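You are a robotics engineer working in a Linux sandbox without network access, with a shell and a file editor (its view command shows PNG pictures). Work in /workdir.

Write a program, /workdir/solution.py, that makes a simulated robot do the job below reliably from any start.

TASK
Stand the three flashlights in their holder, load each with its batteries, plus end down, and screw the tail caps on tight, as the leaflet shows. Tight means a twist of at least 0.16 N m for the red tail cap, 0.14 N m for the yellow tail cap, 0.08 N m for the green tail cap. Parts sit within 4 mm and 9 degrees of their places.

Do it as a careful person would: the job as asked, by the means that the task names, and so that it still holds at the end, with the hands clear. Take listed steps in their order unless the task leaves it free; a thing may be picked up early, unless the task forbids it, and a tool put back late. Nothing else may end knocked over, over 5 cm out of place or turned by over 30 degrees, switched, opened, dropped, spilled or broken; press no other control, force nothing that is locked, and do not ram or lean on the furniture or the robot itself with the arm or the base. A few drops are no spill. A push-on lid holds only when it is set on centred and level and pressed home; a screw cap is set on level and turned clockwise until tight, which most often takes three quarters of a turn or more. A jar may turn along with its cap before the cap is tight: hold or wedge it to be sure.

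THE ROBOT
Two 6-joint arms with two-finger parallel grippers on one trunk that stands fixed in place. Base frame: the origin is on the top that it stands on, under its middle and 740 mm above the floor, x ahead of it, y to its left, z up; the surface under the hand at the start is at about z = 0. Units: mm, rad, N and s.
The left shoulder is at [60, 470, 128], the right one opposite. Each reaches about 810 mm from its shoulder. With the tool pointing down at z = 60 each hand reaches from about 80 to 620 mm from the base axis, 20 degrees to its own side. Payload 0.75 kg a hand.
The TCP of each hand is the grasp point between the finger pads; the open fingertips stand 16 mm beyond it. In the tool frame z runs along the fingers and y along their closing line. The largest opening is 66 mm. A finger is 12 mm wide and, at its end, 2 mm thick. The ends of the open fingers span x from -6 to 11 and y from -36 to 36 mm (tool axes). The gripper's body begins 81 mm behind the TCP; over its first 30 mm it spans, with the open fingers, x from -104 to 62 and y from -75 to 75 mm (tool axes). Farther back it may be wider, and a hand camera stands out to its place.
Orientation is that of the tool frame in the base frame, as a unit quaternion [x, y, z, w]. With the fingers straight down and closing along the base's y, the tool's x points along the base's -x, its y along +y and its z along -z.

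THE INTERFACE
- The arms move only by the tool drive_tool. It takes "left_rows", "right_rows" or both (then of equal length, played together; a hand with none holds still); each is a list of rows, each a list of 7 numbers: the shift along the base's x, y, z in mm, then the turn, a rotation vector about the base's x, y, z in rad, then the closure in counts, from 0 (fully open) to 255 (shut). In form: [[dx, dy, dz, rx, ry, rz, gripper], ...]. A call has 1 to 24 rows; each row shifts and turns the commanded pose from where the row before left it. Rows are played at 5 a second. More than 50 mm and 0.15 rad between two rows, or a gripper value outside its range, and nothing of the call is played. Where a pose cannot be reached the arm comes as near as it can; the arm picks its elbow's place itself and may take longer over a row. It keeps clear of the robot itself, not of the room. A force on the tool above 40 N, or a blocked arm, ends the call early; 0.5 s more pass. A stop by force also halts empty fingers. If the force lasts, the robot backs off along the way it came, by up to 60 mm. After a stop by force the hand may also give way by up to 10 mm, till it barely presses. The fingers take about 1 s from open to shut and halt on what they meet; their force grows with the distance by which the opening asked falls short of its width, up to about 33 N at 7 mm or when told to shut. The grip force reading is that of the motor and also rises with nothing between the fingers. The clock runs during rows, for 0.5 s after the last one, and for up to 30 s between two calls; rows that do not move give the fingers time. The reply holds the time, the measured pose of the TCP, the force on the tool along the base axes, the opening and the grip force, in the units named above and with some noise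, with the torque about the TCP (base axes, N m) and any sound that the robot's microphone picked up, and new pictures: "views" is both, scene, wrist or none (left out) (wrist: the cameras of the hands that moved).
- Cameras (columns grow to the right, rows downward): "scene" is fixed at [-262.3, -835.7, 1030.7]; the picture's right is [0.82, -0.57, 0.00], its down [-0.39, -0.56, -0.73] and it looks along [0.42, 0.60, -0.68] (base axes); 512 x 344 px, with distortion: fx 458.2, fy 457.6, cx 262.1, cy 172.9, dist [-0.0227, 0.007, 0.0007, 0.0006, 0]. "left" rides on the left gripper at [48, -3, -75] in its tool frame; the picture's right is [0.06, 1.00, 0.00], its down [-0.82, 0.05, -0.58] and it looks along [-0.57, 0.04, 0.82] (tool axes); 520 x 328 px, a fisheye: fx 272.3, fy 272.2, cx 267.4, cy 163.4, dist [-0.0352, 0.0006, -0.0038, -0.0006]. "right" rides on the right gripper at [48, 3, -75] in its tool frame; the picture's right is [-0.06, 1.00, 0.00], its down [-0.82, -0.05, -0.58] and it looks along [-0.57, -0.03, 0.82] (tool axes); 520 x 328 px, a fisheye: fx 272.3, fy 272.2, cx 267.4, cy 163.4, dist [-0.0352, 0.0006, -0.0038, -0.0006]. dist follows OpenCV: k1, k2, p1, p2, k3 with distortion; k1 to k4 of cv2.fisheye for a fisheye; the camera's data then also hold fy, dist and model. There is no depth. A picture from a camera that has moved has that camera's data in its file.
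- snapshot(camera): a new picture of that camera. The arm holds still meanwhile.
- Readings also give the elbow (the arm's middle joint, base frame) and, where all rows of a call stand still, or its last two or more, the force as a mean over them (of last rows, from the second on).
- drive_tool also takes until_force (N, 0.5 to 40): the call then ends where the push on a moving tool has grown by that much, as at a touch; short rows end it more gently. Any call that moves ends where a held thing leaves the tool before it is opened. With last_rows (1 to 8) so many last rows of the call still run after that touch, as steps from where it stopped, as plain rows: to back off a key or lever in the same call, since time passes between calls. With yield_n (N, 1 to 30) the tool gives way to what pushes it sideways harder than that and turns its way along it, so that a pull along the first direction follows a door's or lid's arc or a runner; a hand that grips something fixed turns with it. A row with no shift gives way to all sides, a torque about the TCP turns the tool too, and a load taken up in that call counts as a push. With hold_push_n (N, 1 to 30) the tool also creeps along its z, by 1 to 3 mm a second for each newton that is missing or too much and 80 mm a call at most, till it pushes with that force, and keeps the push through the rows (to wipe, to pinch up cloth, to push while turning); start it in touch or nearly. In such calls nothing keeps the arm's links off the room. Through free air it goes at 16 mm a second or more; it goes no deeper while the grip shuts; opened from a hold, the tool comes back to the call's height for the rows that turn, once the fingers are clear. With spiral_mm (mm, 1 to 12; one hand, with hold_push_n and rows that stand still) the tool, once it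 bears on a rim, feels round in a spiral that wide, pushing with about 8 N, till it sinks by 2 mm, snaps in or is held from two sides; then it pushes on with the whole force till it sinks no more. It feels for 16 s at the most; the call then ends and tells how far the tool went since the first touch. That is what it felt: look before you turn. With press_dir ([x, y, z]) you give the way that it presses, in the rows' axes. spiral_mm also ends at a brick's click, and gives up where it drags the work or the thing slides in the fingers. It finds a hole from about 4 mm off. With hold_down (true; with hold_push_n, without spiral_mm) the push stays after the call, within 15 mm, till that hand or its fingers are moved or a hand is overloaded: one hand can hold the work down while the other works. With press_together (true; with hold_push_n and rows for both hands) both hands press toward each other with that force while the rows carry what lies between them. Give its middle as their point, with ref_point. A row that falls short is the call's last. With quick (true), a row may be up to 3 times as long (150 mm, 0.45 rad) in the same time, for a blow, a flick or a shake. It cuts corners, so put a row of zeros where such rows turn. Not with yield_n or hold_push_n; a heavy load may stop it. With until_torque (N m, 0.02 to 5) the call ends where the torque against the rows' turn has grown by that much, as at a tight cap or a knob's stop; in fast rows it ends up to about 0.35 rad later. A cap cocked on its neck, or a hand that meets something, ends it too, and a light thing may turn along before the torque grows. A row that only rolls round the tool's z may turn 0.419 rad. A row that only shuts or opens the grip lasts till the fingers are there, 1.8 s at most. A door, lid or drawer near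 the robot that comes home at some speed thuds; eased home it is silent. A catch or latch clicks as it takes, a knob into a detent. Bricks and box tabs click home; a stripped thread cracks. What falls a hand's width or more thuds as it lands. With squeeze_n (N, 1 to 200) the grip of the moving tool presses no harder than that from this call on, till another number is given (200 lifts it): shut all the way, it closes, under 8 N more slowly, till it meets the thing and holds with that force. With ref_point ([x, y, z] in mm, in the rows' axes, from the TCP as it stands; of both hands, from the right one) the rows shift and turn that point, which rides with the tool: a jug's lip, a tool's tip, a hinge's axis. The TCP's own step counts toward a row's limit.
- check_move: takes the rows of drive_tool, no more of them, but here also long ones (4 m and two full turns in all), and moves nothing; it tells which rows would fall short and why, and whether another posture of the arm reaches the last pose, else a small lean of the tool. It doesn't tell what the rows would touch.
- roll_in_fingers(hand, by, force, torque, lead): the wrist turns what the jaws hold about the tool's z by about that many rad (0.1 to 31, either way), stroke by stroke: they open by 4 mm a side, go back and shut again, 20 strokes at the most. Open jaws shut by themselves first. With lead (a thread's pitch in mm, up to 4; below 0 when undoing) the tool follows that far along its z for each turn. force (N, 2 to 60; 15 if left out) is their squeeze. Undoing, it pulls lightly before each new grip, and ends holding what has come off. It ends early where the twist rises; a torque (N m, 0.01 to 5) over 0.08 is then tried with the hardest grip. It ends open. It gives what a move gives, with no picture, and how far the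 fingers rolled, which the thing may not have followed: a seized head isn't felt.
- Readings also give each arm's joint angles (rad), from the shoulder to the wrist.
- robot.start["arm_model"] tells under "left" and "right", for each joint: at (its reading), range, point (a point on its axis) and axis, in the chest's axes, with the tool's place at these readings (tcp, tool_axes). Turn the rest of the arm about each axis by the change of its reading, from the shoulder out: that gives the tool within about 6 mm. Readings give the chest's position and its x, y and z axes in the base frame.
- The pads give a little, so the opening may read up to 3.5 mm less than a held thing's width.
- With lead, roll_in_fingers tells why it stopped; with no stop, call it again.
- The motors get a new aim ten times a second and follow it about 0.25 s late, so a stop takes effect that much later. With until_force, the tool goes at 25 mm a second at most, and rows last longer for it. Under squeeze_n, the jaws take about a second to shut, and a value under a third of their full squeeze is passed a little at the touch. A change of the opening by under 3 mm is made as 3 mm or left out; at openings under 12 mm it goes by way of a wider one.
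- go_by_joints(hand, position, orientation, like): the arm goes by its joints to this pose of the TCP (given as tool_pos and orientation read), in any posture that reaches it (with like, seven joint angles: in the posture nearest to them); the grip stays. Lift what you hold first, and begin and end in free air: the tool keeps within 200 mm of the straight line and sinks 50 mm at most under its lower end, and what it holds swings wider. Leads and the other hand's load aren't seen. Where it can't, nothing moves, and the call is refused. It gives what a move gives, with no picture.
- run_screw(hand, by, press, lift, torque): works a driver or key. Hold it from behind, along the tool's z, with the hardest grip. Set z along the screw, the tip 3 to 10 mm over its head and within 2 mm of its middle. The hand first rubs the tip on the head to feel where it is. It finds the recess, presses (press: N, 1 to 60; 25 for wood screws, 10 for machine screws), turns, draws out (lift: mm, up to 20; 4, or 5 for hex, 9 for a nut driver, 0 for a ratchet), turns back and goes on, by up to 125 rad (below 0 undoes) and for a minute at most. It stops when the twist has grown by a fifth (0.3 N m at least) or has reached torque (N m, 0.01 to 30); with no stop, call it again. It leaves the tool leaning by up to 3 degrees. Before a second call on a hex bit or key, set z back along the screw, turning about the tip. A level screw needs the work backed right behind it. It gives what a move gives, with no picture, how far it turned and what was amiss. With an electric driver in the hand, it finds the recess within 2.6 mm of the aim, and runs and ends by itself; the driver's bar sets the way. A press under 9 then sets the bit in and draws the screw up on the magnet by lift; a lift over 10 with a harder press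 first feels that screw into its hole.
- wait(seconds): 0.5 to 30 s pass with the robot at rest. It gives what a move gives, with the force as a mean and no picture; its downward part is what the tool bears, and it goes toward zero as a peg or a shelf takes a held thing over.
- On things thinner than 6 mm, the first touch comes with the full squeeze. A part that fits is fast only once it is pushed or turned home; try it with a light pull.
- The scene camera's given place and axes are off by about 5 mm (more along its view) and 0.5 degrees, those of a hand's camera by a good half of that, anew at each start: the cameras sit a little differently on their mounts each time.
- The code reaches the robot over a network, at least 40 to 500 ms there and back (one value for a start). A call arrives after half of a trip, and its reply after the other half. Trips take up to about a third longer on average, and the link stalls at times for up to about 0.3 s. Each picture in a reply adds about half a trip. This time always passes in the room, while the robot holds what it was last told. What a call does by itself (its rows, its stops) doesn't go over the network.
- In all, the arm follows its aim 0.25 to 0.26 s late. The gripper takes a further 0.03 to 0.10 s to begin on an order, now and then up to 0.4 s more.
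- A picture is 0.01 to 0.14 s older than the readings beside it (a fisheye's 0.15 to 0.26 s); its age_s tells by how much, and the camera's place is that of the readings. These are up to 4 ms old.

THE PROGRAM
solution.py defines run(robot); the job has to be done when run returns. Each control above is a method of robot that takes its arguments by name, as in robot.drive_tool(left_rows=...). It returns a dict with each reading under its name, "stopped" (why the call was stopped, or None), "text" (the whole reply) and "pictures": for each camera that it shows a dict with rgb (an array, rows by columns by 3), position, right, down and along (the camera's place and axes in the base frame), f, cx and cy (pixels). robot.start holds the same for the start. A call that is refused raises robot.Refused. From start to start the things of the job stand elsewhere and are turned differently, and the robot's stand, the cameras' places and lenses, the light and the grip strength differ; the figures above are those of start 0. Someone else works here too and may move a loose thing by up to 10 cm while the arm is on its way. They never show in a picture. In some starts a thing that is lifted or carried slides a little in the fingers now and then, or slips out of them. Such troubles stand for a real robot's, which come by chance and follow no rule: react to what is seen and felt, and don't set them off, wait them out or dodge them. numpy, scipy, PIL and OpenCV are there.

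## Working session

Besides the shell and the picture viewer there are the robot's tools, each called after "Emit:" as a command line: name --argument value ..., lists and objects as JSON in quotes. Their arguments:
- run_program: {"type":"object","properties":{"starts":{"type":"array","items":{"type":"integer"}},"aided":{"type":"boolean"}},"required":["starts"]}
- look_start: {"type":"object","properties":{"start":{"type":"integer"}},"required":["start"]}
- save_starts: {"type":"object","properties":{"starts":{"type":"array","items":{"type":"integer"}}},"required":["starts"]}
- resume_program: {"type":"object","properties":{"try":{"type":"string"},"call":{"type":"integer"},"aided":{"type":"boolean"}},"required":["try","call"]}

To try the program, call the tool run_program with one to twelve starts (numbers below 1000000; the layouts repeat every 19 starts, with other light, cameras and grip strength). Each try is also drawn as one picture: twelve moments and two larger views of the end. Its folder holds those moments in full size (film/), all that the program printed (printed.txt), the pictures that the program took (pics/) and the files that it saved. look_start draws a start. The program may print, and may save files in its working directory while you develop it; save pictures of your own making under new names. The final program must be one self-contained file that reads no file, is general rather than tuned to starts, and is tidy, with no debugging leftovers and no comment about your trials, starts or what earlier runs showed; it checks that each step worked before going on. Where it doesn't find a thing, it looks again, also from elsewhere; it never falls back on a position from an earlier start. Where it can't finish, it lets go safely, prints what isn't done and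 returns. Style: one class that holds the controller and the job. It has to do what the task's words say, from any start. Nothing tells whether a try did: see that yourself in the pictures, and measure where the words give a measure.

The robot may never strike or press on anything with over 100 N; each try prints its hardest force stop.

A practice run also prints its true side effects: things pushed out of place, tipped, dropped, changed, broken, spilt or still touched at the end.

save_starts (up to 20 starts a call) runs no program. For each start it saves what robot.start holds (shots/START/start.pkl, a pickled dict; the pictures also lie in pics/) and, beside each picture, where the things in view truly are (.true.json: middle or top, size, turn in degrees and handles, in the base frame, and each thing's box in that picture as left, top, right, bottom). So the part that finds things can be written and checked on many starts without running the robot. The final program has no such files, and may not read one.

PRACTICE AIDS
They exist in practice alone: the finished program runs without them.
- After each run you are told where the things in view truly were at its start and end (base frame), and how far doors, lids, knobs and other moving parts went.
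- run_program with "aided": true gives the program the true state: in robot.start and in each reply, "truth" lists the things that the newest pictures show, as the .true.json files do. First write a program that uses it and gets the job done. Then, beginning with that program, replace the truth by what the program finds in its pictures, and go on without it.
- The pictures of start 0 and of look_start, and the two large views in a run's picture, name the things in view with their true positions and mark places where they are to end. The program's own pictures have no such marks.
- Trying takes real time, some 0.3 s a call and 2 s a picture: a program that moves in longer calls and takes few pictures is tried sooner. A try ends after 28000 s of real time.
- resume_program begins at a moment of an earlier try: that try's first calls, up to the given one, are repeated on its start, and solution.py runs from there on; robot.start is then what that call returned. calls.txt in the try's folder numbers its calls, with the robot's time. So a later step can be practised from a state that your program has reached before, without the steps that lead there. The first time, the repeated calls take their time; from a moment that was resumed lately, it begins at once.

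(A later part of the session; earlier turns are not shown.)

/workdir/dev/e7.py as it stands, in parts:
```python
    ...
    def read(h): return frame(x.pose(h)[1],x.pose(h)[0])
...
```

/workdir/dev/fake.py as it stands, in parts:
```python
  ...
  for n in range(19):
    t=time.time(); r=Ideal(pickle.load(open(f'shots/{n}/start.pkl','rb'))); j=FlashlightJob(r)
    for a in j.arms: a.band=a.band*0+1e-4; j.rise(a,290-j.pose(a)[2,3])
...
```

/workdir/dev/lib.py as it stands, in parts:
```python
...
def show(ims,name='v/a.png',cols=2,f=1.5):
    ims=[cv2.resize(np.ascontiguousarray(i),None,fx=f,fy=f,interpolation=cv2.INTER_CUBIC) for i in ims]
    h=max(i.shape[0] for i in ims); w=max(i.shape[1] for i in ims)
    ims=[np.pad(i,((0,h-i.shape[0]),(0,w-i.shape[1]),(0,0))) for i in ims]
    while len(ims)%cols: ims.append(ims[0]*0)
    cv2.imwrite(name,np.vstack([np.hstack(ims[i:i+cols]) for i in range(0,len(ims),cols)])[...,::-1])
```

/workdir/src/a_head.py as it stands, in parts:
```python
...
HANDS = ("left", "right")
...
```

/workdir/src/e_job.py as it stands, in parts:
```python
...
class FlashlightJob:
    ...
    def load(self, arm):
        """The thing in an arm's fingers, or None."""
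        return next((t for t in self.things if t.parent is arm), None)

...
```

```bash
cd /workdir && cat src/i_job.py src/j_run.py; cat dev/rec.py dev/x6.py dev/build.py
```

```text
    # ------------------------------------------------------------ the job

    def seat_of(self, thing):
        """The pose in the holder of a flashlight that stands upright in its socket, or of the cap on it."""
        if thing.kind == "light":
            return max(self.goal_of(thing).seats, key=lambda T: T[:3, 0] @ thing.pose[:3, 0])
        depth = CAP_ENTRY + PITCH * np.clip(thing.turned / 2 / np.pi, 0, CAP_TURNS)
        return shift(thing.kit.socket, SOCKET_Y, PLATE_TOP + thing.kit.height - depth) @ spin(np.arctan2(*thing.pose[1::-1, 0]))

    def settle(self, thing):
        """Tells the filter that a flashlight or its cap, left to itself, stands upright over its socket."""
        self.loosen(thing, 1, 1, 2, 0.03, 0.03, 0.03)
        doubts = [0.6, 0.6, 0.2, 0.002, 0.002, 0.03] if thing.kind == "light" else [1.2, 1.2, 0.6, 0.01, 0.01, 0.03]
        self.constrain(thing, self.holder, self.seat_of(thing), np.diag(np.array(doubts)**2))

    def check_seated(self, thing):
        """Makes sure that the top of a flashlight or cap that has just been seen is where it belongs."""
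        top = UP * thing.length
        if np.linalg.norm(apply(thing.pose, top) - apply(self.seat_of(thing), top)) > 5.5:
            raise Mishap(f"the {thing.name} does not stand upright")

    def stand_light(self, light):
        arm, goal = self.fetch(light)
        eyes = self.insert(arm, light, goal, 1.0)
        self.let_go(arm, light, self.holder)
        self.settle(light)
        self.rise(arm, self.hover_height(light), 10.0)
        self.look(eyes, light)
        self.check_seated(light)
        light.done = True

    def count_in(self, cell):
        """Notes that a cell is in its flashlight; the last one shows in the mouth."""
        light = self.light_of(cell.kit)
        cell.parent, cell.pose, cell.done = None, None, True
        if all(t.done for t in self.things if t.kind == "cell" and t.kit is cell.kit):
            light.parts[-1].material = PALE

    def load_cell(self, cell):
        arm, goal = self.fetch(cell)
        eyes = self.insert(arm, cell, goal, 0.0)
        self.set_opening(arm, open_width(cell))
        if (self.share(self.snap(arm), cell) or 0) > 0.3:
            self.set_opening(arm, 0)
            raise Mishap(f"the {cell.name} does not slide down")
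        self.count_in(cell)
        self.settle(goal.base)
        self.rise(arm, 40, 10.0)
        self.look(eyes[-1:])

    def grip_seated_cap(self, cap):
        """Sets a cap on its flashlight if it isn't there yet, and grips it with an arm that can turn it; returns that arm."""
        if cap.parent is not self.holder:
            arm, goal = self.fetch(cap)
            self.insert(arm, cap, goal, 3.0)
            self.attach(cap, self.holder)
            cap.turned = 0.0
            if self.headroom(arm, cap) >= min(5, self.headroom(self.other(arm), cap)):
                return arm
            self.release_cap(arm, cap)
        grasps = [spin(a) @ grasp_pose(cap, tilt) for tilt in (0, 0.3) for a in circle(24)]
        arm = max(self.arms, key=lambda arm: (self.load(arm) is None, self.headroom(arm, cap)))
        costs = self.rate_picks(arm, cap, self.pose(cap), grasps) + np.repeat([0, 1.5], 24)
        self.take_hold(arm, cap, grasps[np.argmin(costs)])
        self.bear_on(arm, cap)
        return arm

    def screw_cap(self, cap):
        arm = self.grip_seated_cap(cap)
        end = cap.turned + 4 * np.pi * CAP_TURNS
        if not any(self.wind(arm, cap, end) and self.tighten(arm, cap) for _ in range(6)):
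            raise Mishap(f"the {cap.name} does not take the thread")
        if cap.turned < 0.8 * np.pi * CAP_TURNS:
            self.wind(arm, cap, -2.0)
            cap.turned = 0.0
            raise Mishap(f"the {cap.name} was cocked on the thread and has been undone")
        self.release_cap(arm, cap)
        self.look([arm], cap)
        self.check_seated(cap)
        cap.done = True

    def recover(self):
        """Gets the hands into free air after a mishap, and notes what has slipped out of them."""
        for arm in self.arms:
            thing = self.load(arm)
            if thing is not None and self.opening(arm) < grip_width(thing) - 8:
                self.note_slip(thing)
            self.relax(arm)
            if self.load(arm) is None and arm.grip == 255 and self.opening(arm) > 5:
                self.set_opening(arm, self.opening(arm) + 16)
            if self.room(arm) < 20:
                self.rise(arm, 45, 8.0)
        for thing in self.known():
            if thing.parent is self.holder and thing.done:
                self.settle(thing)

    def note_slip(self, thing):
        """A thing has left the fingers: a cell whose end was in its tube has gone down it, all else is to be found again."""
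        light = self.light_of(thing.kit)
        if thing.kind == "cell" and self.is_known(light):
            end = self.relative(thing, light)[0][:3, 3]
            if np.hypot(end[0], end[1]) < 2.5 and end[2] < light.length - 3:
                return self.count_in(thing)
        thing.fallen = True
        return self.forget(thing)

    def attempt(self, action, *arguments):
        """Does something; after a mishap it says so, gets the hands clear and returns False."""
        for n, (call, given) in enumerate([(action, arguments)] + [(self.recover, ())] * 2):
            try:
                call(*given)
                return n == 0
            except (Mishap, self.robot.Refused, np.linalg.LinAlgError) as mishap:
                self.note(f"{mishap}")
        return False

    def put_away(self, thing):
        """Puts a held thing down on a free spot of the table."""
        relay = self.plan_relay(thing, None)
        if relay is None:
            raise Mishap(f"no place was found for the {thing.name}")
        self.set_down(relay.plan.arm, thing, relay.goal)

    def carry_out(self, step, thing):
        """Does one step of the job, trying again after a mishap; the hands end empty."""
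        def begin():
            for needed in [t for t in self.things if t.ghost is not None] + [self.holder, thing]:
                if not self.is_known(needed):
                    self.search(needed)
            step(thing)

        for self.setbacks in range(5):
            if not thing.done and max(thing.sought, self.holder.sought) < 3:
                self.attempt(begin)
        for self.setbacks in range(4):
            if thing.parent in self.arms:
                self.attempt(self.put_away, thing)

    def work(self):
        """The whole job, stage by stage in the leaflet's order; the short flashlights come first in each."""
        any(self.attempt(self.survey) for _ in range(3))
        before = []
        for kind, step in (("light", self.stand_light), ("cell", self.load_cell), ("cap", self.screw_cap)):
            stage = sorted((t for t in self.things if t.kind == kind), key=lambda t: t.kit.height)
            for thing in stage * 2:
                if all(t.done for t in before if t.kit is thing.kit):
                    self.carry_out(step, thing)
            before += stage
        for arm in self.arms * 2:
            self.attempt(self.park, arm)
        undone = [t.name for t in before if not t.done]
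        print("Not done: " + ", ".join(undone) if undone else "All three flashlights are loaded and their caps are tight.")

    def note(self, text):
        print(text)


def run(robot):
    FlashlightJob(robot).work()
import pickle, time, traceback
np.set_printoptions(suppress=True,linewidth=200,precision=1)
class Rec:
    def __init__(s,robot): s.r=robot; s.start=robot.start; s.Refused=robot.Refused; s.log=[('start',{},robot.start)]
    def __getattr__(s,n):
        def f(**k):
            r=getattr(s.r,n)(**k); s.log.append((n,k,r)); return r
        return f
    def save(s): pickle.dump(s.log,open('log.pkl','wb'))
def tname(t): return {'D':'d cell','C':'c cell','AA':'penlight cell'}[t.kit.cell] if t.kind=='cell' else 'flashlight holder' if t.kind=='holder' else t.name
def short(t): return f"{t.name[0]}{t.kind[0] if t.kind!='cell' else t.name[-1]}"
class Dev(FlashlightJob):
    n=0; notes=[]; goal=None; lines=[]; moves=''; last_truth={}
    def say(s,*a): s.lines.append(' '.join(map(str,a)))
    def order(s,c,**k):
        r=super().order(c,**k)
        if r.get('stopped') or 'heard' in r['text'] or c!='drive_tool' or 'out of reach' in r['text'] or 'leant' in r['text']: s.say('  STOP',len(s.robot.log)-1,c,r.get('stopped'),'|',[x for x in r['text'].split('\n') if 'heard' in x or 'out of reach' in x or 'leant' in x])
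        return r
    def measure(s,view,thing,extra=0.0):
        r=super().measure(view,thing,extra)
        if r: s.notes.append((thing,f"{short(thing)}{'+' if np.ndim(extra) else ''}{r.support:.2f}/{r.surprise:.0f}"))
        return r
    def true(s,t):
        c=middle(t,s.pose(t)); L=[x for x in s.robot.log[-1][2].get('truth',[]) if x['name']==tname(t)]
        return min(L,key=lambda x:np.linalg.norm(c-x['centre'])) if L else None
    def glide(s,arm,goal,step=6.0,tip=np.zeros(3),**k):
        r=super().glide(arm,goal,step,tip,**k); s.moves+='g%.1f,%.1f '%s.miss(arm,goal,tip); return r
    def trim(s,arm,goal,tip,*a):
        r=super().trim(arm,goal,tip,*a); s.moves+='t%.1f,%.1f '%s.miss(arm,goal,tip); return r
    def follow(s,v,wanted=()):
        s.notes=[]; arm=v.arm
        try: return super().follow(v,wanted)
        finally:
            s.n+=1; f=2; im=cv2.resize(v.picture['rgb'],None,fx=f,fy=f,interpolation=cv2.INTER_CUBIC)
            for t,T in s.bodies(v):
                if t.kind=='cell' and t.done: continue
                for u in contour(v,t,T,s.bodies(v,t)).uv: cv2.circle(im,tuple(np.round(((u+0.5)*f-0.5)*16).astype(int)),12,(0,255,255),-1,cv2.LINE_AA,4)
            cv2.putText(im,str(s.n),(10,640),0,1.2,(255,255,255),2); cv2.imwrite(f'o{s.n:03d}.jpg',im[...,::-1])
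            txt=''; W=[w for w in wanted if s.is_known(w)]
            if len(W)==2:
                a,b=W if W[0].parent in s.arms else W[::-1]; T,H=s.relative(a,b); R=s.pose(b)[:3,:3]
                seat=np.array([a.kit.socket,SOCKET_Y,PLATE_TOP]) if b is s.holder else UP*(a.kit or b.kit).height
                txt=f'tip {R@(T[:3,3]-seat)} sd {np.sqrt(np.diag(H@s.cov@H.T))[:3]} lean {(R@T[:3,2])[:2]*57.3}'
                ta,tb=s.true(a),s.true(b)
                if ta and tb: txt+=f" err {middle(a,s.pose(a))-middle(b,s.pose(b))-np.subtract(ta['centre'],tb['centre'])} tilt {ta['tilt']}"
            elif len(W)==1:
                a=W[0]; T=s.relative(a,arm)[0]; txt=f'in tool {T[:3,3]} op {s.opening(arm)}'; ta=s.true(a)
                if ta: txt+=f" err {middle(a,s.pose(a))-ta['centre']} tilt {ta['tilt']}"
            s.say(f' {s.n} c{len(s.robot.log)-1} {arm.hand[0]}',' '.join(txt.split()),' '.join(x for t,x in s.notes if any(t is w for w in wanted)),'<',s.moves,'#',' '.join(x for t,x in s.notes if not any(t is w for w in wanted))); s.moves=''
    def forget(s,t): s.say('FORGET',t.name); super().forget(t)
    def pick(s,arm,t,g): s.say('PICK',t.name,arm.hand,round(s.reading['time'])); super().pick(arm,t,g)
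    def watch(s,arm,p,b):
        r=super().watch(arm,p,b); d=p-s.pose(arm.camera)[:3,3]; s.moves+='w%d,%.0f,%.2f '%(r,np.linalg.norm(d),abs(unit(d[:2])@unit(b[:2]))); return r
    def relax(s,arm): super().relax(arm); s.moves+='rlx '
    def line_up(s,arm,t,g): s.say('LINE',t.name); return super().line_up(arm,t,g)
    def twist(s,arm):
        r=super().twist(arm); qc=backward(arm.hand,arm.command,0.5); s.tw+=' %.3f/%.3f/%.2f'%(arm.q[5],qc[5]-arm.q[5] if qc is not None else 9,r); return r
    tw=''
    def tr(s,tag,arm,cap):
        h=arm.hand; r=s.reading; a,b,c=s.true(cap),s.true(s.light_of(cap.kit)),s.true(s.holder)
        s.say('   TRUE',tag,'%.2f'%cap.turned,a and (a['centre'],a['yaw'],a['tilt']),b and (b['centre'][2],b['yaw'],b['tilt']),c and (c['centre'][:2],c['yaw']),'F',r[h+'_contact_force'],'op',r[h+'_opening'],'TW',s.tw); s.tw=''
    def regrip(s,arm,cap,way): s.tr('stroke',arm,cap); super().regrip(arm,cap,way); s.tr('regrip',arm,cap)
    def tighten(s,arm,cap): s.tr('bound',arm,cap); r=super().tighten(arm,cap); s.tr('tight %s'%r,arm,cap); return r
    def refit(s,v,t): r=super().refit(v,t); s.say('REFIT',t.name,r); return r
    def carry_out(s,step,t):
        if t.done: return
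        super().carry_out(step,t); s.checkpoint('s_'+short(t)+t.kind[0])
    def note(s,t): print(round(s.reading['time']),t); s.say('MISHAP',t)
    def dump(s): open('notes.txt','w').write('\n'.join(s.lines)+'\n'); s.robot.save()
    def checkpoint(s,name):
        pickle.dump(flatten({k:v for k,v in vars(s).items() if k not in('robot','notes','note')}),open(name+'.pkl','wb')); s.say('CHECK',name,len(s.robot.log)-1)

def flatten(state):
    """plain-data copy of the job's state (Bags become numbered dicts)"""
    table=[]; ids={}
    def go(x):
        if isinstance(x,Bag):
            if any(x is k for k in KITS): return ('KIT',KITS.index(x))
            if id(x) not in ids: ids[id(x)]=len(table); table.append(None); table[ids[id(x)]]={k:go(v) for k,v in vars(x).items()}
            return ('BAG',ids[id(x)])
        if isinstance(x,list): return [go(v) for v in x]
        return x
    return {k:go(v) for k,v in state.items()},table
def restore(robot,path):
    state,table=pickle.load(open(path,'rb')); bags=[Bag() for _ in table]
    def go(x):
        if isinstance(x,tuple) and len(x)==2 and isinstance(x[0],str): return KITS[x[1]] if x[0]=='KIT' else bags[x[1]]
        if isinstance(x,list): return [go(v) for v in x]
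        return x
    for b,d in zip(bags,table): vars(b).update({k:go(v) for k,v in d.items()})
    j=Dev.__new__(Dev); vars(j).update({k:go(v) for k,v in state.items()}); j.robot=Rec(robot); j.reading=robot.start; return j
def run(robot):
    j=Dev(Rec(robot))
    try: j.work()
    finally: j.dump()
import sys,os
src=''.join(open('/workdir/src/'+f).read() for f in sorted(os.listdir('/workdir/src')) if f.endswith('.py'))
for f in sys.argv[1:]: src+='\n\n'+open('/workdir/dev/'+f).read()
open('/workdir/solution.py','w').write(src)
```

```bash
cd /workdir && cat dev/lib.py dev/ed.py dev/rp.py | head -80; cat > dev/wb1.py <<'E'
import pickle,glob,os,numpy as np,cv2
np.set_printoptions(suppress=True,precision=2,linewidth=200)
rows=[]
for d in sorted(glob.glob('shots/*'),key=lambda d:int(os.path.basename(d))):
    s=pickle.load(open(d+'/start.pkl','rb'))
    o=[]
    for h in ('left','right'):
        im=s['pictures'][h]['rgb'].astype(float)
        t=im[5:110,150:380].reshape(-1,3)+1
        med=np.median(t,0)
        g=cv2.cvtColor(s['pictures'][h]['rgb'],cv2.COLOR_RGB2GRAY).astype(np.float32)
        grain=np.median(np.abs(g-cv2.GaussianBlur(g,(0,0),1.5))[5:110,150:380])
        gy,gx=np.gradient(cv2.GaussianBlur(g,(0,0),0.5)); sharp=np.percentile(np.hypot(gx,gy)[170:320],99.5)/med.mean()
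        o+= [np.median(np.log(t[:,0]/t[:,1])),np.median(np.log(t[:,2]/t[:,1])),med.max(),grain,sharp]
    rows.append([int(os.path.basename(d))]+o)
R=np.array(rows)
A=np.vstack([np.column_stack([R[:,0],R[:,1:6]]),np.column_stack([R[:,0]+0.5,R[:,6:]])])
print(np.percentile(A[:,1:],[0,2,10,50,90,98,100],axis=0))
for c in range(1,6):
    o=np.argsort(A[:,c]); print(c,'low',A[o[:4]][:,[0,c]].tolist(),'high',A[o[-4:]][:,[0,c]].round(2).tolist())
E
python dev/wb1.py
```

```text
import sys,pickle,json,glob,time
exec(''.join(open('/workdir/src/'+f).read() for f in sorted(__import__('os').listdir('/workdir/src')) if f.endswith('.py')))
np.set_printoptions(suppress=True,linewidth=200,precision=2)
def show(ims,name='v/a.png',cols=2,f=1.5):
    ims=[cv2.resize(np.ascontiguousarray(i),None,fx=f,fy=f,interpolation=cv2.INTER_CUBIC) for i in ims]
    h=max(i.shape[0] for i in ims); w=max(i.shape[1] for i in ims)
    ims=[np.pad(i,((0,h-i.shape[0]),(0,w-i.shape[1]),(0,0))) for i in ims]
    while len(ims)%cols: ims.append(ims[0]*0)
    cv2.imwrite(name,np.vstack([np.hstack(ims[i:i+cols]) for i in range(0,len(ims),cols)])[...,::-1])
def sub(path, old, new):
    path='/workdir/src/'+path; s=open(path).read(); assert s.count(old)==1,(path,s.count(old),old); open(path,'w').write(s.replace(old,new))
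def between(path, a, b, new):
    path='/workdir/src/'+path; s=open(path).read(); i=s.index(a); j=len(s) if b is None else s.index(b,i+1); open(path,'w').write(s[:i]+new+s[j:])
"""replay a run's own solution.py against its log; hook file optional"""
import sys,pickle,os
run=sys.argv[1]
os.makedirs('/tmp/rp',exist_ok=True); os.chdir('/tmp/rp')
class End(Exception): pass
class Replay:
    class Refused(Exception): pass
    def __init__(s,run): s.L=pickle.load(open(f'/workdir/runs/{run}/log.pkl','rb')); s.start=s.L[0][2]; s.i=0
    def __getattr__(s,n):
        def f(**k):
            s.i+=1
            if s.i>=len(s.L) or s.L[s.i][0]!=n: raise End((s.i,n))
            return s.L[s.i][2]
        return f
exec(open(f'/workdir/runs/{run}/solution.py').read())
Rec.save=lambda s:None
if len(sys.argv)>2: exec(open(sys.argv[2] if sys.argv[2][0]=='/' else '/workdir/dev/'+sys.argv[2]).read())
try: run(Replay(sys.argv[1]))
except End as e: print('end',e)
[[  0.03  -0.52 106.     0.79   0.35]
 [  0.18  -0.39 108.36   0.83   0.39]
 [  0.24  -0.35 118.     0.93   0.47]
 [  0.28  -0.32 143.     1.29   0.6 ]
 [  0.32  -0.28 167.2    1.75   0.73]
 [  0.37  -0.2  183.92   1.98   0.78]
 [  0.58  -0.11 197.     2.23   0.81]]
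1 low [[147.5, 0.03342955615311768], [157.5, 0.1268217287468838], [114.5, 0.16649651564955756], [133.5, 0.18081892690941961]] high [[156.5, 0.37], [111.0, 0.41], [113.0, 0.42], [54.5, 0.58]]
2 low [[54.5, -0.5169606123335067], [111.0, -0.40123677199864327], [136.5, -0.3958956570920136], [113.0, -0.3930425881096072]] high [[157.5, -0.2], [128.0, -0.19], [147.5, -0.14], [14.0, -0.11]]
3 low [[14.5, 106.0], [129.0, 108.0], [119.5, 108.0], [147.5, 108.0]] high [[121.0, 185.0], [54.5, 187.0], [108.0, 190.0], [111.0, 197.0]]
4 low [[134.5, 0.78948974609375], [144.5, 0.8027267456054688], [18.0, 0.8144187927246094], [3.0, 0.833709716796875]] high [[12.0, 1.98], [119.0, 2.01], [157.0, 2.04], [144.0, 2.23]]
5 low [[19.5, 0.3529890824403685], [114.5, 0.37735704722138225], [152.5, 0.37958209254160646], [8.5, 0.3857664578202842]] high [[16.5, 0.78], [139.5, 0.8], [150.5, 0.81], [104.0, 0.81]]
```

```bash
cd /workdir && cat > dev/wb2.py <<'E'
exec(open('dev/lib.py').read())
L=[(147,'right'),(157,'right'),(114,'right'),(14,'left'),(54,'right'),(111,'left'),(113,'left'),(19,'right'),(129,'left')]
ims=[]
for n,h in L:
    s=pickle.load(open(f'shots/{n}/start.pkl','rb')); im=s['pictures'][h]['rgb'].copy(); cv2.putText(im,f'{n}{h[0]}',(10,320),0,0.8,(255,255,255),2); ims.append(im)
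show(ims,cols=3,f=1)
E
python dev/wb2.py
```

```text
(no output)
```

View /workdir/v/a.png

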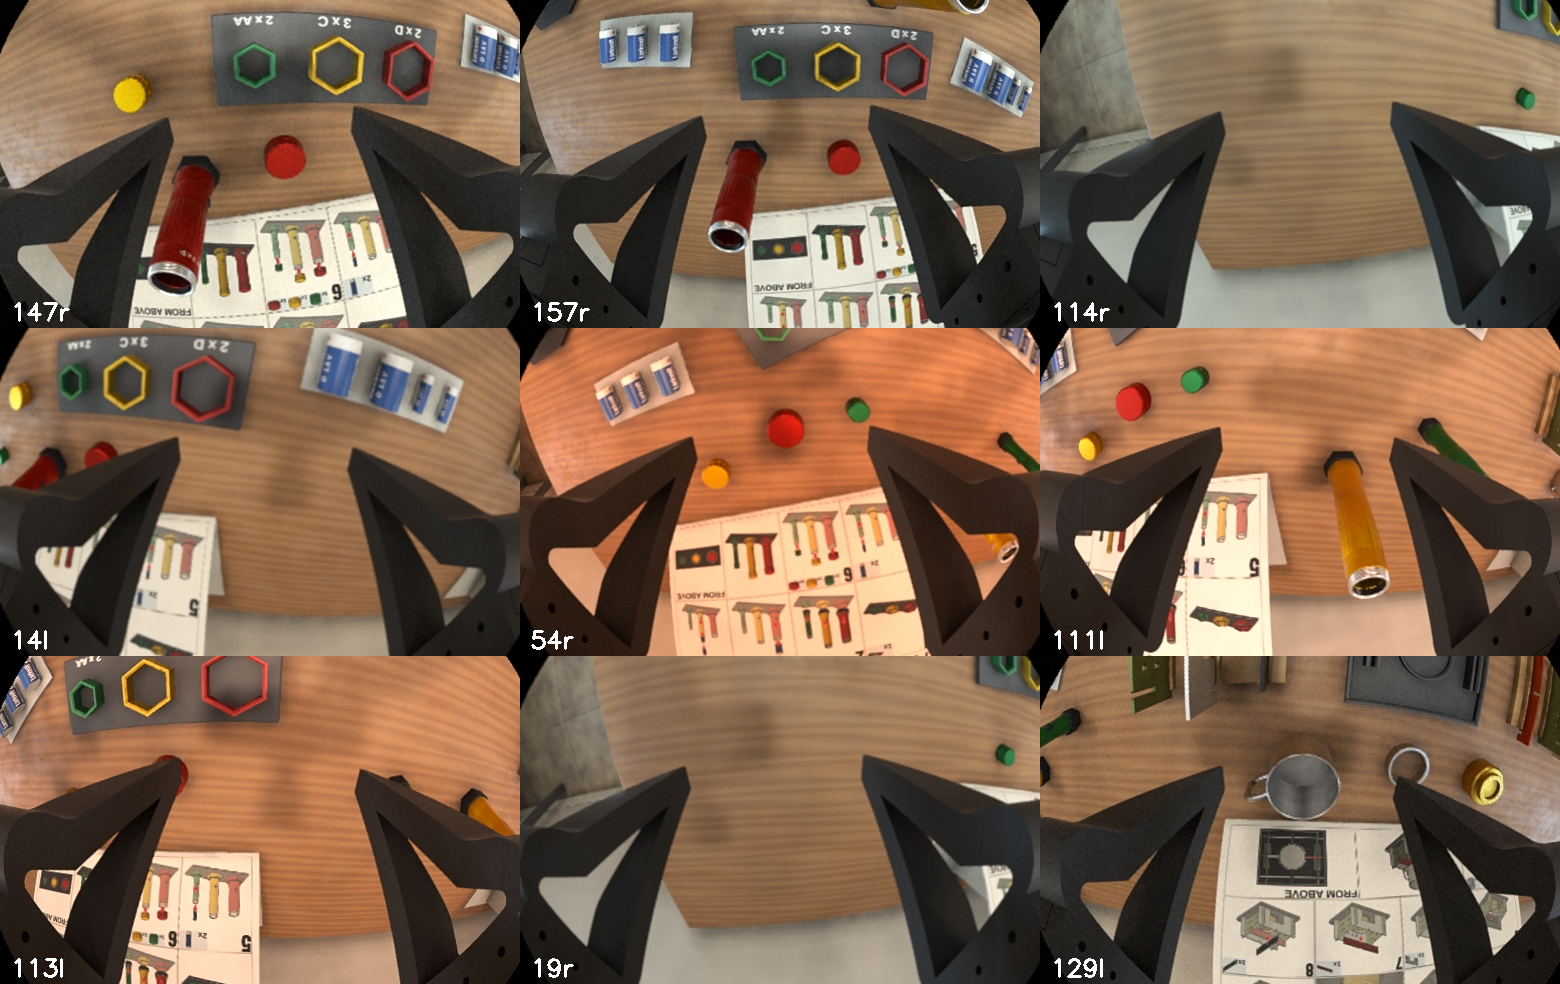

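```bash
cd /workdir && cat > dev/wb3.py <<'E'
exec(open('dev/lib.py').read())
S=pickle.load(open('dev/surveys.pkl','rb'))
def mode(pics):
    P=np.vstack([cv2.blur(p['rgb'].astype(np.float32),(5,5))[5:110:3,110:410:3].reshape(-1,3) for p in pics])
    L=np.log(P+1); C=L[:,[0,2]]-L[:,[1]]
    ok=(C[:,0]-C[:,1]>0.3)&(P[:,0]>60)
    c=np.median(C[ok],0)
    for _ in range(5):
        ok=(np.linalg.norm(C-c,axis=1)<0.12)&(P[:,0]>60); c=np.median(C[ok],0)
    return c,np.median(P[ok],0),ok.mean()
for run,(start,V) in S.items():
    for h in HANDS:
        pics=[p for hh,p in V if hh==h]
        if not pics: continue
        c,v,sh=mode(pics)
        per=np.array([np.r_[mode([p])[0],mode([p])[1][1]] for p in pics])
        f=np.median(np.vstack([p['rgb'][215:250,20:60].reshape(-1,3) for p in pics]),0)
        print(run,h[0],c,v,'%.2f'%sh,'sd',per.std(0),'fing',f)
E
python dev/wb3.py
```

```text
013_start19 l [ 0.3  -0.33] [154.72 113.92  81.08] 0.81 sd [0.01 0.02 4.47] fing [128. 113.  95.]
013_start19 r [ 0.25 -0.29] [160.76 125.08  93.08] 0.79 sd [0.01 0.01 9.5 ] fing [134. 132. 114.]
013_start20 l [ 0.28 -0.34] [174.4  131.12  92.92] 0.79 sd [0.01 0.01 4.75] fing [94. 85. 71.]
013_start20 r [ 0.27 -0.31] [145.96 110.32  80.52] 0.68 sd [0.06 0.05 7.1 ] fing [41. 38. 36.]
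013_start21 l [ 0.28 -0.33] [174.16 131.    93.16] 0.81 sd [ 0.01  0.01 11.59] fing [56. 54. 51.]
013_start21 r [ 0.28 -0.34] [147.16 109.88  77.52] 0.74 sd [0.06 0.05 5.32] fing [33. 31. 29.]
013_start22 l [ 0.29 -0.36] [163.48 121.44  83.96] 0.82 sd [0.01 0.01 6.38] fing [118.5 105.   85. ]
013_start22 r [ 0.26 -0.31] [138.24 105.76  76.8 ] 0.74 sd [0.01 0.01 4.06] fing [38. 37. 35.]
013_start25 l [ 0.3  -0.36] [166.44 122.24  84.84] 0.82 sd [0.01 0.02 7.84] fing [46. 45. 43.]
013_start25 r [ 0.35 -0.34] [130.92  92.52  66.52] 0.67 sd [0.   0.01 9.76] fing [35. 31. 28.]
013_start27 l [ 0.28 -0.34] [148.96 111.8   78.6 ] 0.86 sd [0.01 0.01 4.9 ] fing [96. 83. 67.]
013_start27 r [ 0.29 -0.36] [156.92 117.28  81.68] 0.76 sd [0.01 0.01 8.21] fing [39. 36. 33.]
013_start29 l [ 0.27 -0.34] [163.24 122.92  86.76] 0.82 sd [ 0.01  0.01 10.44] fing [104.  90.  71.]
013_start29 r [ 0.28 -0.32] [164.12 124.68  90.56] 0.68 sd [0.01 0.01 5.53] fing [39. 37. 35.]
013_start32 l [ 0.24 -0.29] [141.84 110.36  81.6 ] 0.83 sd [0.01 0.02 6.47] fing [135. 124. 105.]
013_start32 r [ 0.27 -0.32] [171.48 130.08  94.12] 0.70 sd [0.   0.   7.91] fing [43. 41. 38.]
013_start34 l [ 0.27 -0.31] [142.16 107.32  78.16] 0.78 sd [0.01 0.01 5.47] fing [39. 39. 39.]
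013_start34 r [ 0.29 -0.32] [135.76 101.    72.96] 0.71 sd [0.01 0.   6.42] fing [35. 34. 31.]
013_start36 l [ 0.27 -0.32] [164.8  125.32  90.36] 0.77 sd [0.01 0.01 7.02] fing [105.  93.  76.]
013_start36 r [ 0.31 -0.33] [158.32 115.64  83.04] 0.69 sd [0.01 0.01 4.45] fing [95. 84. 73.]
021_start0 l [ 0.24 -0.3 ] [168.84 131.96  97.12] 0.81 sd [0.01 0.02 5.56] fing [137. 127. 110.]
021_start0 r [ 0.27 -0.31] [135.88 103.08  74.84] 0.79 sd [0.   0.01 8.81] fing [34. 33. 32.]
021_start11 l [ 0.28 -0.31] [152.28 114.96  83.4 ] 0.76 sd [0.01 0.01 6.14] fing [41. 40. 39.]
021_start11 r [ 0.3  -0.34] [150.32 110.2   77.76] 0.69 sd [0.06 0.06 3.88] fing [41. 38. 35.]
021_start14 l [ 0.28 -0.34] [161.12 120.52  85.84] 0.82 sd [0.01 0.01 5.4 ] fing [57. 53. 52.]
021_start14 r [ 0.33 -0.36] [153.12 110.    76.88] 0.72 sd [0.06 0.05 8.17] fing [74. 61. 54.]
021_start2 l [ 0.28 -0.33] [157.84 118.32  84.4 ] 0.79 sd [0.01 0.01 5.7 ] fing [112. 102.  87.]
021_start2 r [ 0.27 -0.3 ] [203.64 154.32 114.12] 0.74 sd [0.01 0.01 5.  ] fing [51. 49. 47.]
021_start3 l [ 0.29 -0.32] [154.92 115.56  83.28] 0.83 sd [0.01 0.01 3.47] fing [41. 40. 39.]
021_start3 r [ 0.27 -0.31] [155.04 116.96  85.56] 0.74 sd [0.01 0.01 6.87] fing [103.  90.  73.]
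021_start7 l [ 0.31 -0.37] [187.8  136.84  92.92] 0.79 sd [0.01 0.01 6.45] fing [48. 46. 42.]
021_start7 r [ 0.25 -0.3 ] [158.64 123.64  91.84] 0.67 sd [ 0.01  0.01 11.43] fing [42. 41. 41.]
022_start38 l [ 0.29 -0.35] [137.   101.36  71.04] 0.81 sd [0.01 0.02 6.35] fing [34. 33. 32.]
022_start38 r [ 0.24 -0.29] [164.8  129.22  95.8 ] 0.78 sd [0.01 0.01 8.58] fing [45. 47. 47.]
022_start40 l [ 0.3  -0.36] [153.44 112.52  77.56] 0.79 sd [0.01 0.01 7.82] fing [176. 151. 120.]
022_start40 r [ 0.27 -0.33] [140.68 106.36  76.2 ] 0.73 sd [0.01 0.01 5.98] fing [34. 34. 32.]
022_start43 l [ 0.27 -0.33] [140.08 106.16  75.92] 0.78 sd [0.01 0.01 5.92] fing [136. 123. 103.]
022_start43 r [ 0.24 -0.31] [136.32 106.16  77.44] 0.73 sd [0.01 0.01 3.32] fing [69. 67. 60.]
022_start45 l [ 0.28 -0.33] [133.36 100.76  72.16] 0.78 sd [0.01 0.01 5.99] fing [107.  95.  79.]
022_start45 r [ 0.27 -0.33] [149.08 113.12  81.24] 0.67 sd [0.06 0.06 6.44] fing [40. 38. 35.]
022_start46 l [ 0.32 -0.36] [179.36 129.12  89.28] 0.87 sd [0.01 0.01 6.46] fing [45. 42. 38.]
022_start46 r [ 0.28 -0.33] [140.24 105.6   75.32] 0.77 sd [0.01 0.01 8.49] fing [39. 37. 35.]
022_start49 l [ 0.26 -0.3 ] [153.68 118.36  86.92] 0.76 sd [0.01 0.01 2.73] fing [41. 41. 41.]
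022_start49 r [ 0.27 -0.32] [164.16 124.96  89.6 ] 0.68 sd [0.06 0.06 7.2 ] fing [44. 42. 38.]
022_start52 l [ 0.28 -0.34] [162.96 121.76  86.16] 0.82 sd [0.01 0.01 6.57] fing [39. 36. 34.]
022_start52 r [ 0.23 -0.3 ] [136.32 107.36  79.16] 0.72 sd [0.   0.01 5.14] fing [30. 30. 29.]
022_start54 l [ 0.26 -0.32] [146.   111.08  79.76] 0.80 sd [0.01 0.01 6.91] fing [39. 39. 38.]
022_start54 r [ 0.56 -0.51] [191.16 107.88  64.32] 0.65 sd [0.06 0.06 7.43] fing [135.  90.  54.]
```

```bash
cd /workdir && ls -t dev | head -40; grep -l surveys.pkl dev/*.py; cat dev/x7.py; cat dev/calls.py
```

```text
wb3.py
wb2.py
wb1.py
surveys.pkl
x7.py
calls.py
x6.py
x5.py
rec.py
m8.py
m7.py
x2.py
t9.py
t7.py
m6.py
h4.py
h3.py
rr.py
m5.py
m4.py
m3.py
x4.py
m2.py
m1.py
caps.py
h2.py
rq.py
h1.py
ed.py
bench.py
cases_015_start7.pkl
cases_015_start2.pkl
cases_015_start9.pkl
grab.py
x3.py
rp.py
t8.py
j2.py
ov.py
t6.py
dev/wb3.py
def run(robot):
    j=Dev(Rec(robot)); I=lambda v:' '.join('%d'%round(x) for x in v)
    for arm in j.arms: j.rise(arm,290-j.pose(arm)[2,3])
    j.park(j.arms[0]); arm=j.arms[1]; h='right'
    def show(tag):
        T=j.read_tool(h); print(tag,'lag',I(1000*(backward(h,arm.command,0.5)-arm.q)),'|',I(arm.command[:3,3]-T[:3,3]),'q6 %.1f'%arm.q[5],'t %.1f'%j.reading['time'])
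    def cone(tag):
        for e in (-2.8,-1.4,0,1.4,2.8): j.roll(arm,e,0.14); show(tag)
    def sync():
        T=arm.command
        r=j.order('go_by_joints',hand=h,position=T[:3,3].tolist(),orientation=Rotation.from_matrix(T[:3,:3]).as_quat().tolist(),like=list(j.reading[h+'_joint angles']))
        print([x for x in r['text'].split('\n') if not x.startswith(('left','right','chest'))]); show('sync'); j.drive(arm,np.zeros((3,6))); show('rest')
    j.travel(arm,np.array([0.3,0.2,0.95,0,2.0,0])); show('at'); cone('first')
    sync(); cone('synced')
    arm.command=arm.command@nudge([4,0,3,0.02,0.02,0]); sync(); cone('again')
    j.dump()
import sys,pickle,os,numpy as np
src=''.join(open('/workdir/src/'+f).read() for f in sorted(os.listdir('/workdir/src')) if f.endswith('.py')); exec(src)
np.set_printoptions(suppress=True,linewidth=220,precision=1)
run,hand,a,b=sys.argv[1],sys.argv[2],int(sys.argv[3]),int(sys.argv[4])
L=pickle.load(open(f'/workdir/runs/{run}/log.pkl','rb'))
rd=lambda r:frame(Rotation.from_quat(r[hand+'_orientation']).as_matrix(),r[hand+'_tool_pos'])
cmd=forward(hand,backward(hand,rd(L[0][2]),1)+SAG)
I=lambda v:' '.join('%d'%round(x) for x in v)
for i,(n,k,r) in enumerate(L[:b+1]):
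    for row in k.get(hand+'_rows',[]): cmd=frame(Rotation.from_rotvec(row[3:6]).as_matrix()@cmd[:3,:3],cmd[:3,3]+row[:3])
    if i>=a and hand+'_rows' in k:
        T=rd(r); q=backward(hand,T,1); qc=backward(hand,cmd,1)
        print(i,len(k[hand+'_rows']),T[:3,3],'q',I(1000*q),'| lag',None if qc is None else I(1000*(qc-q)),'|',I(cmd[:3,3]-T[:3,3]),'| F',I(r[hand+'_contact_force']),'op',r[hand+'_opening'],(r['stopped'] or '')[:60],[x[:150] for x in r['text'].split('\n') if 'reach' in x or 'heard' in x or 'leant' in x] or '')
    if n!='snapshot' and n!='start' and hand+'_rows' in k:
        if r['stopped']: cmd=rd(r)
        elif hand+' hand out of reach' in r['text']: cmd=forward(hand,backward(hand,rd(r),1)+SAG)
```

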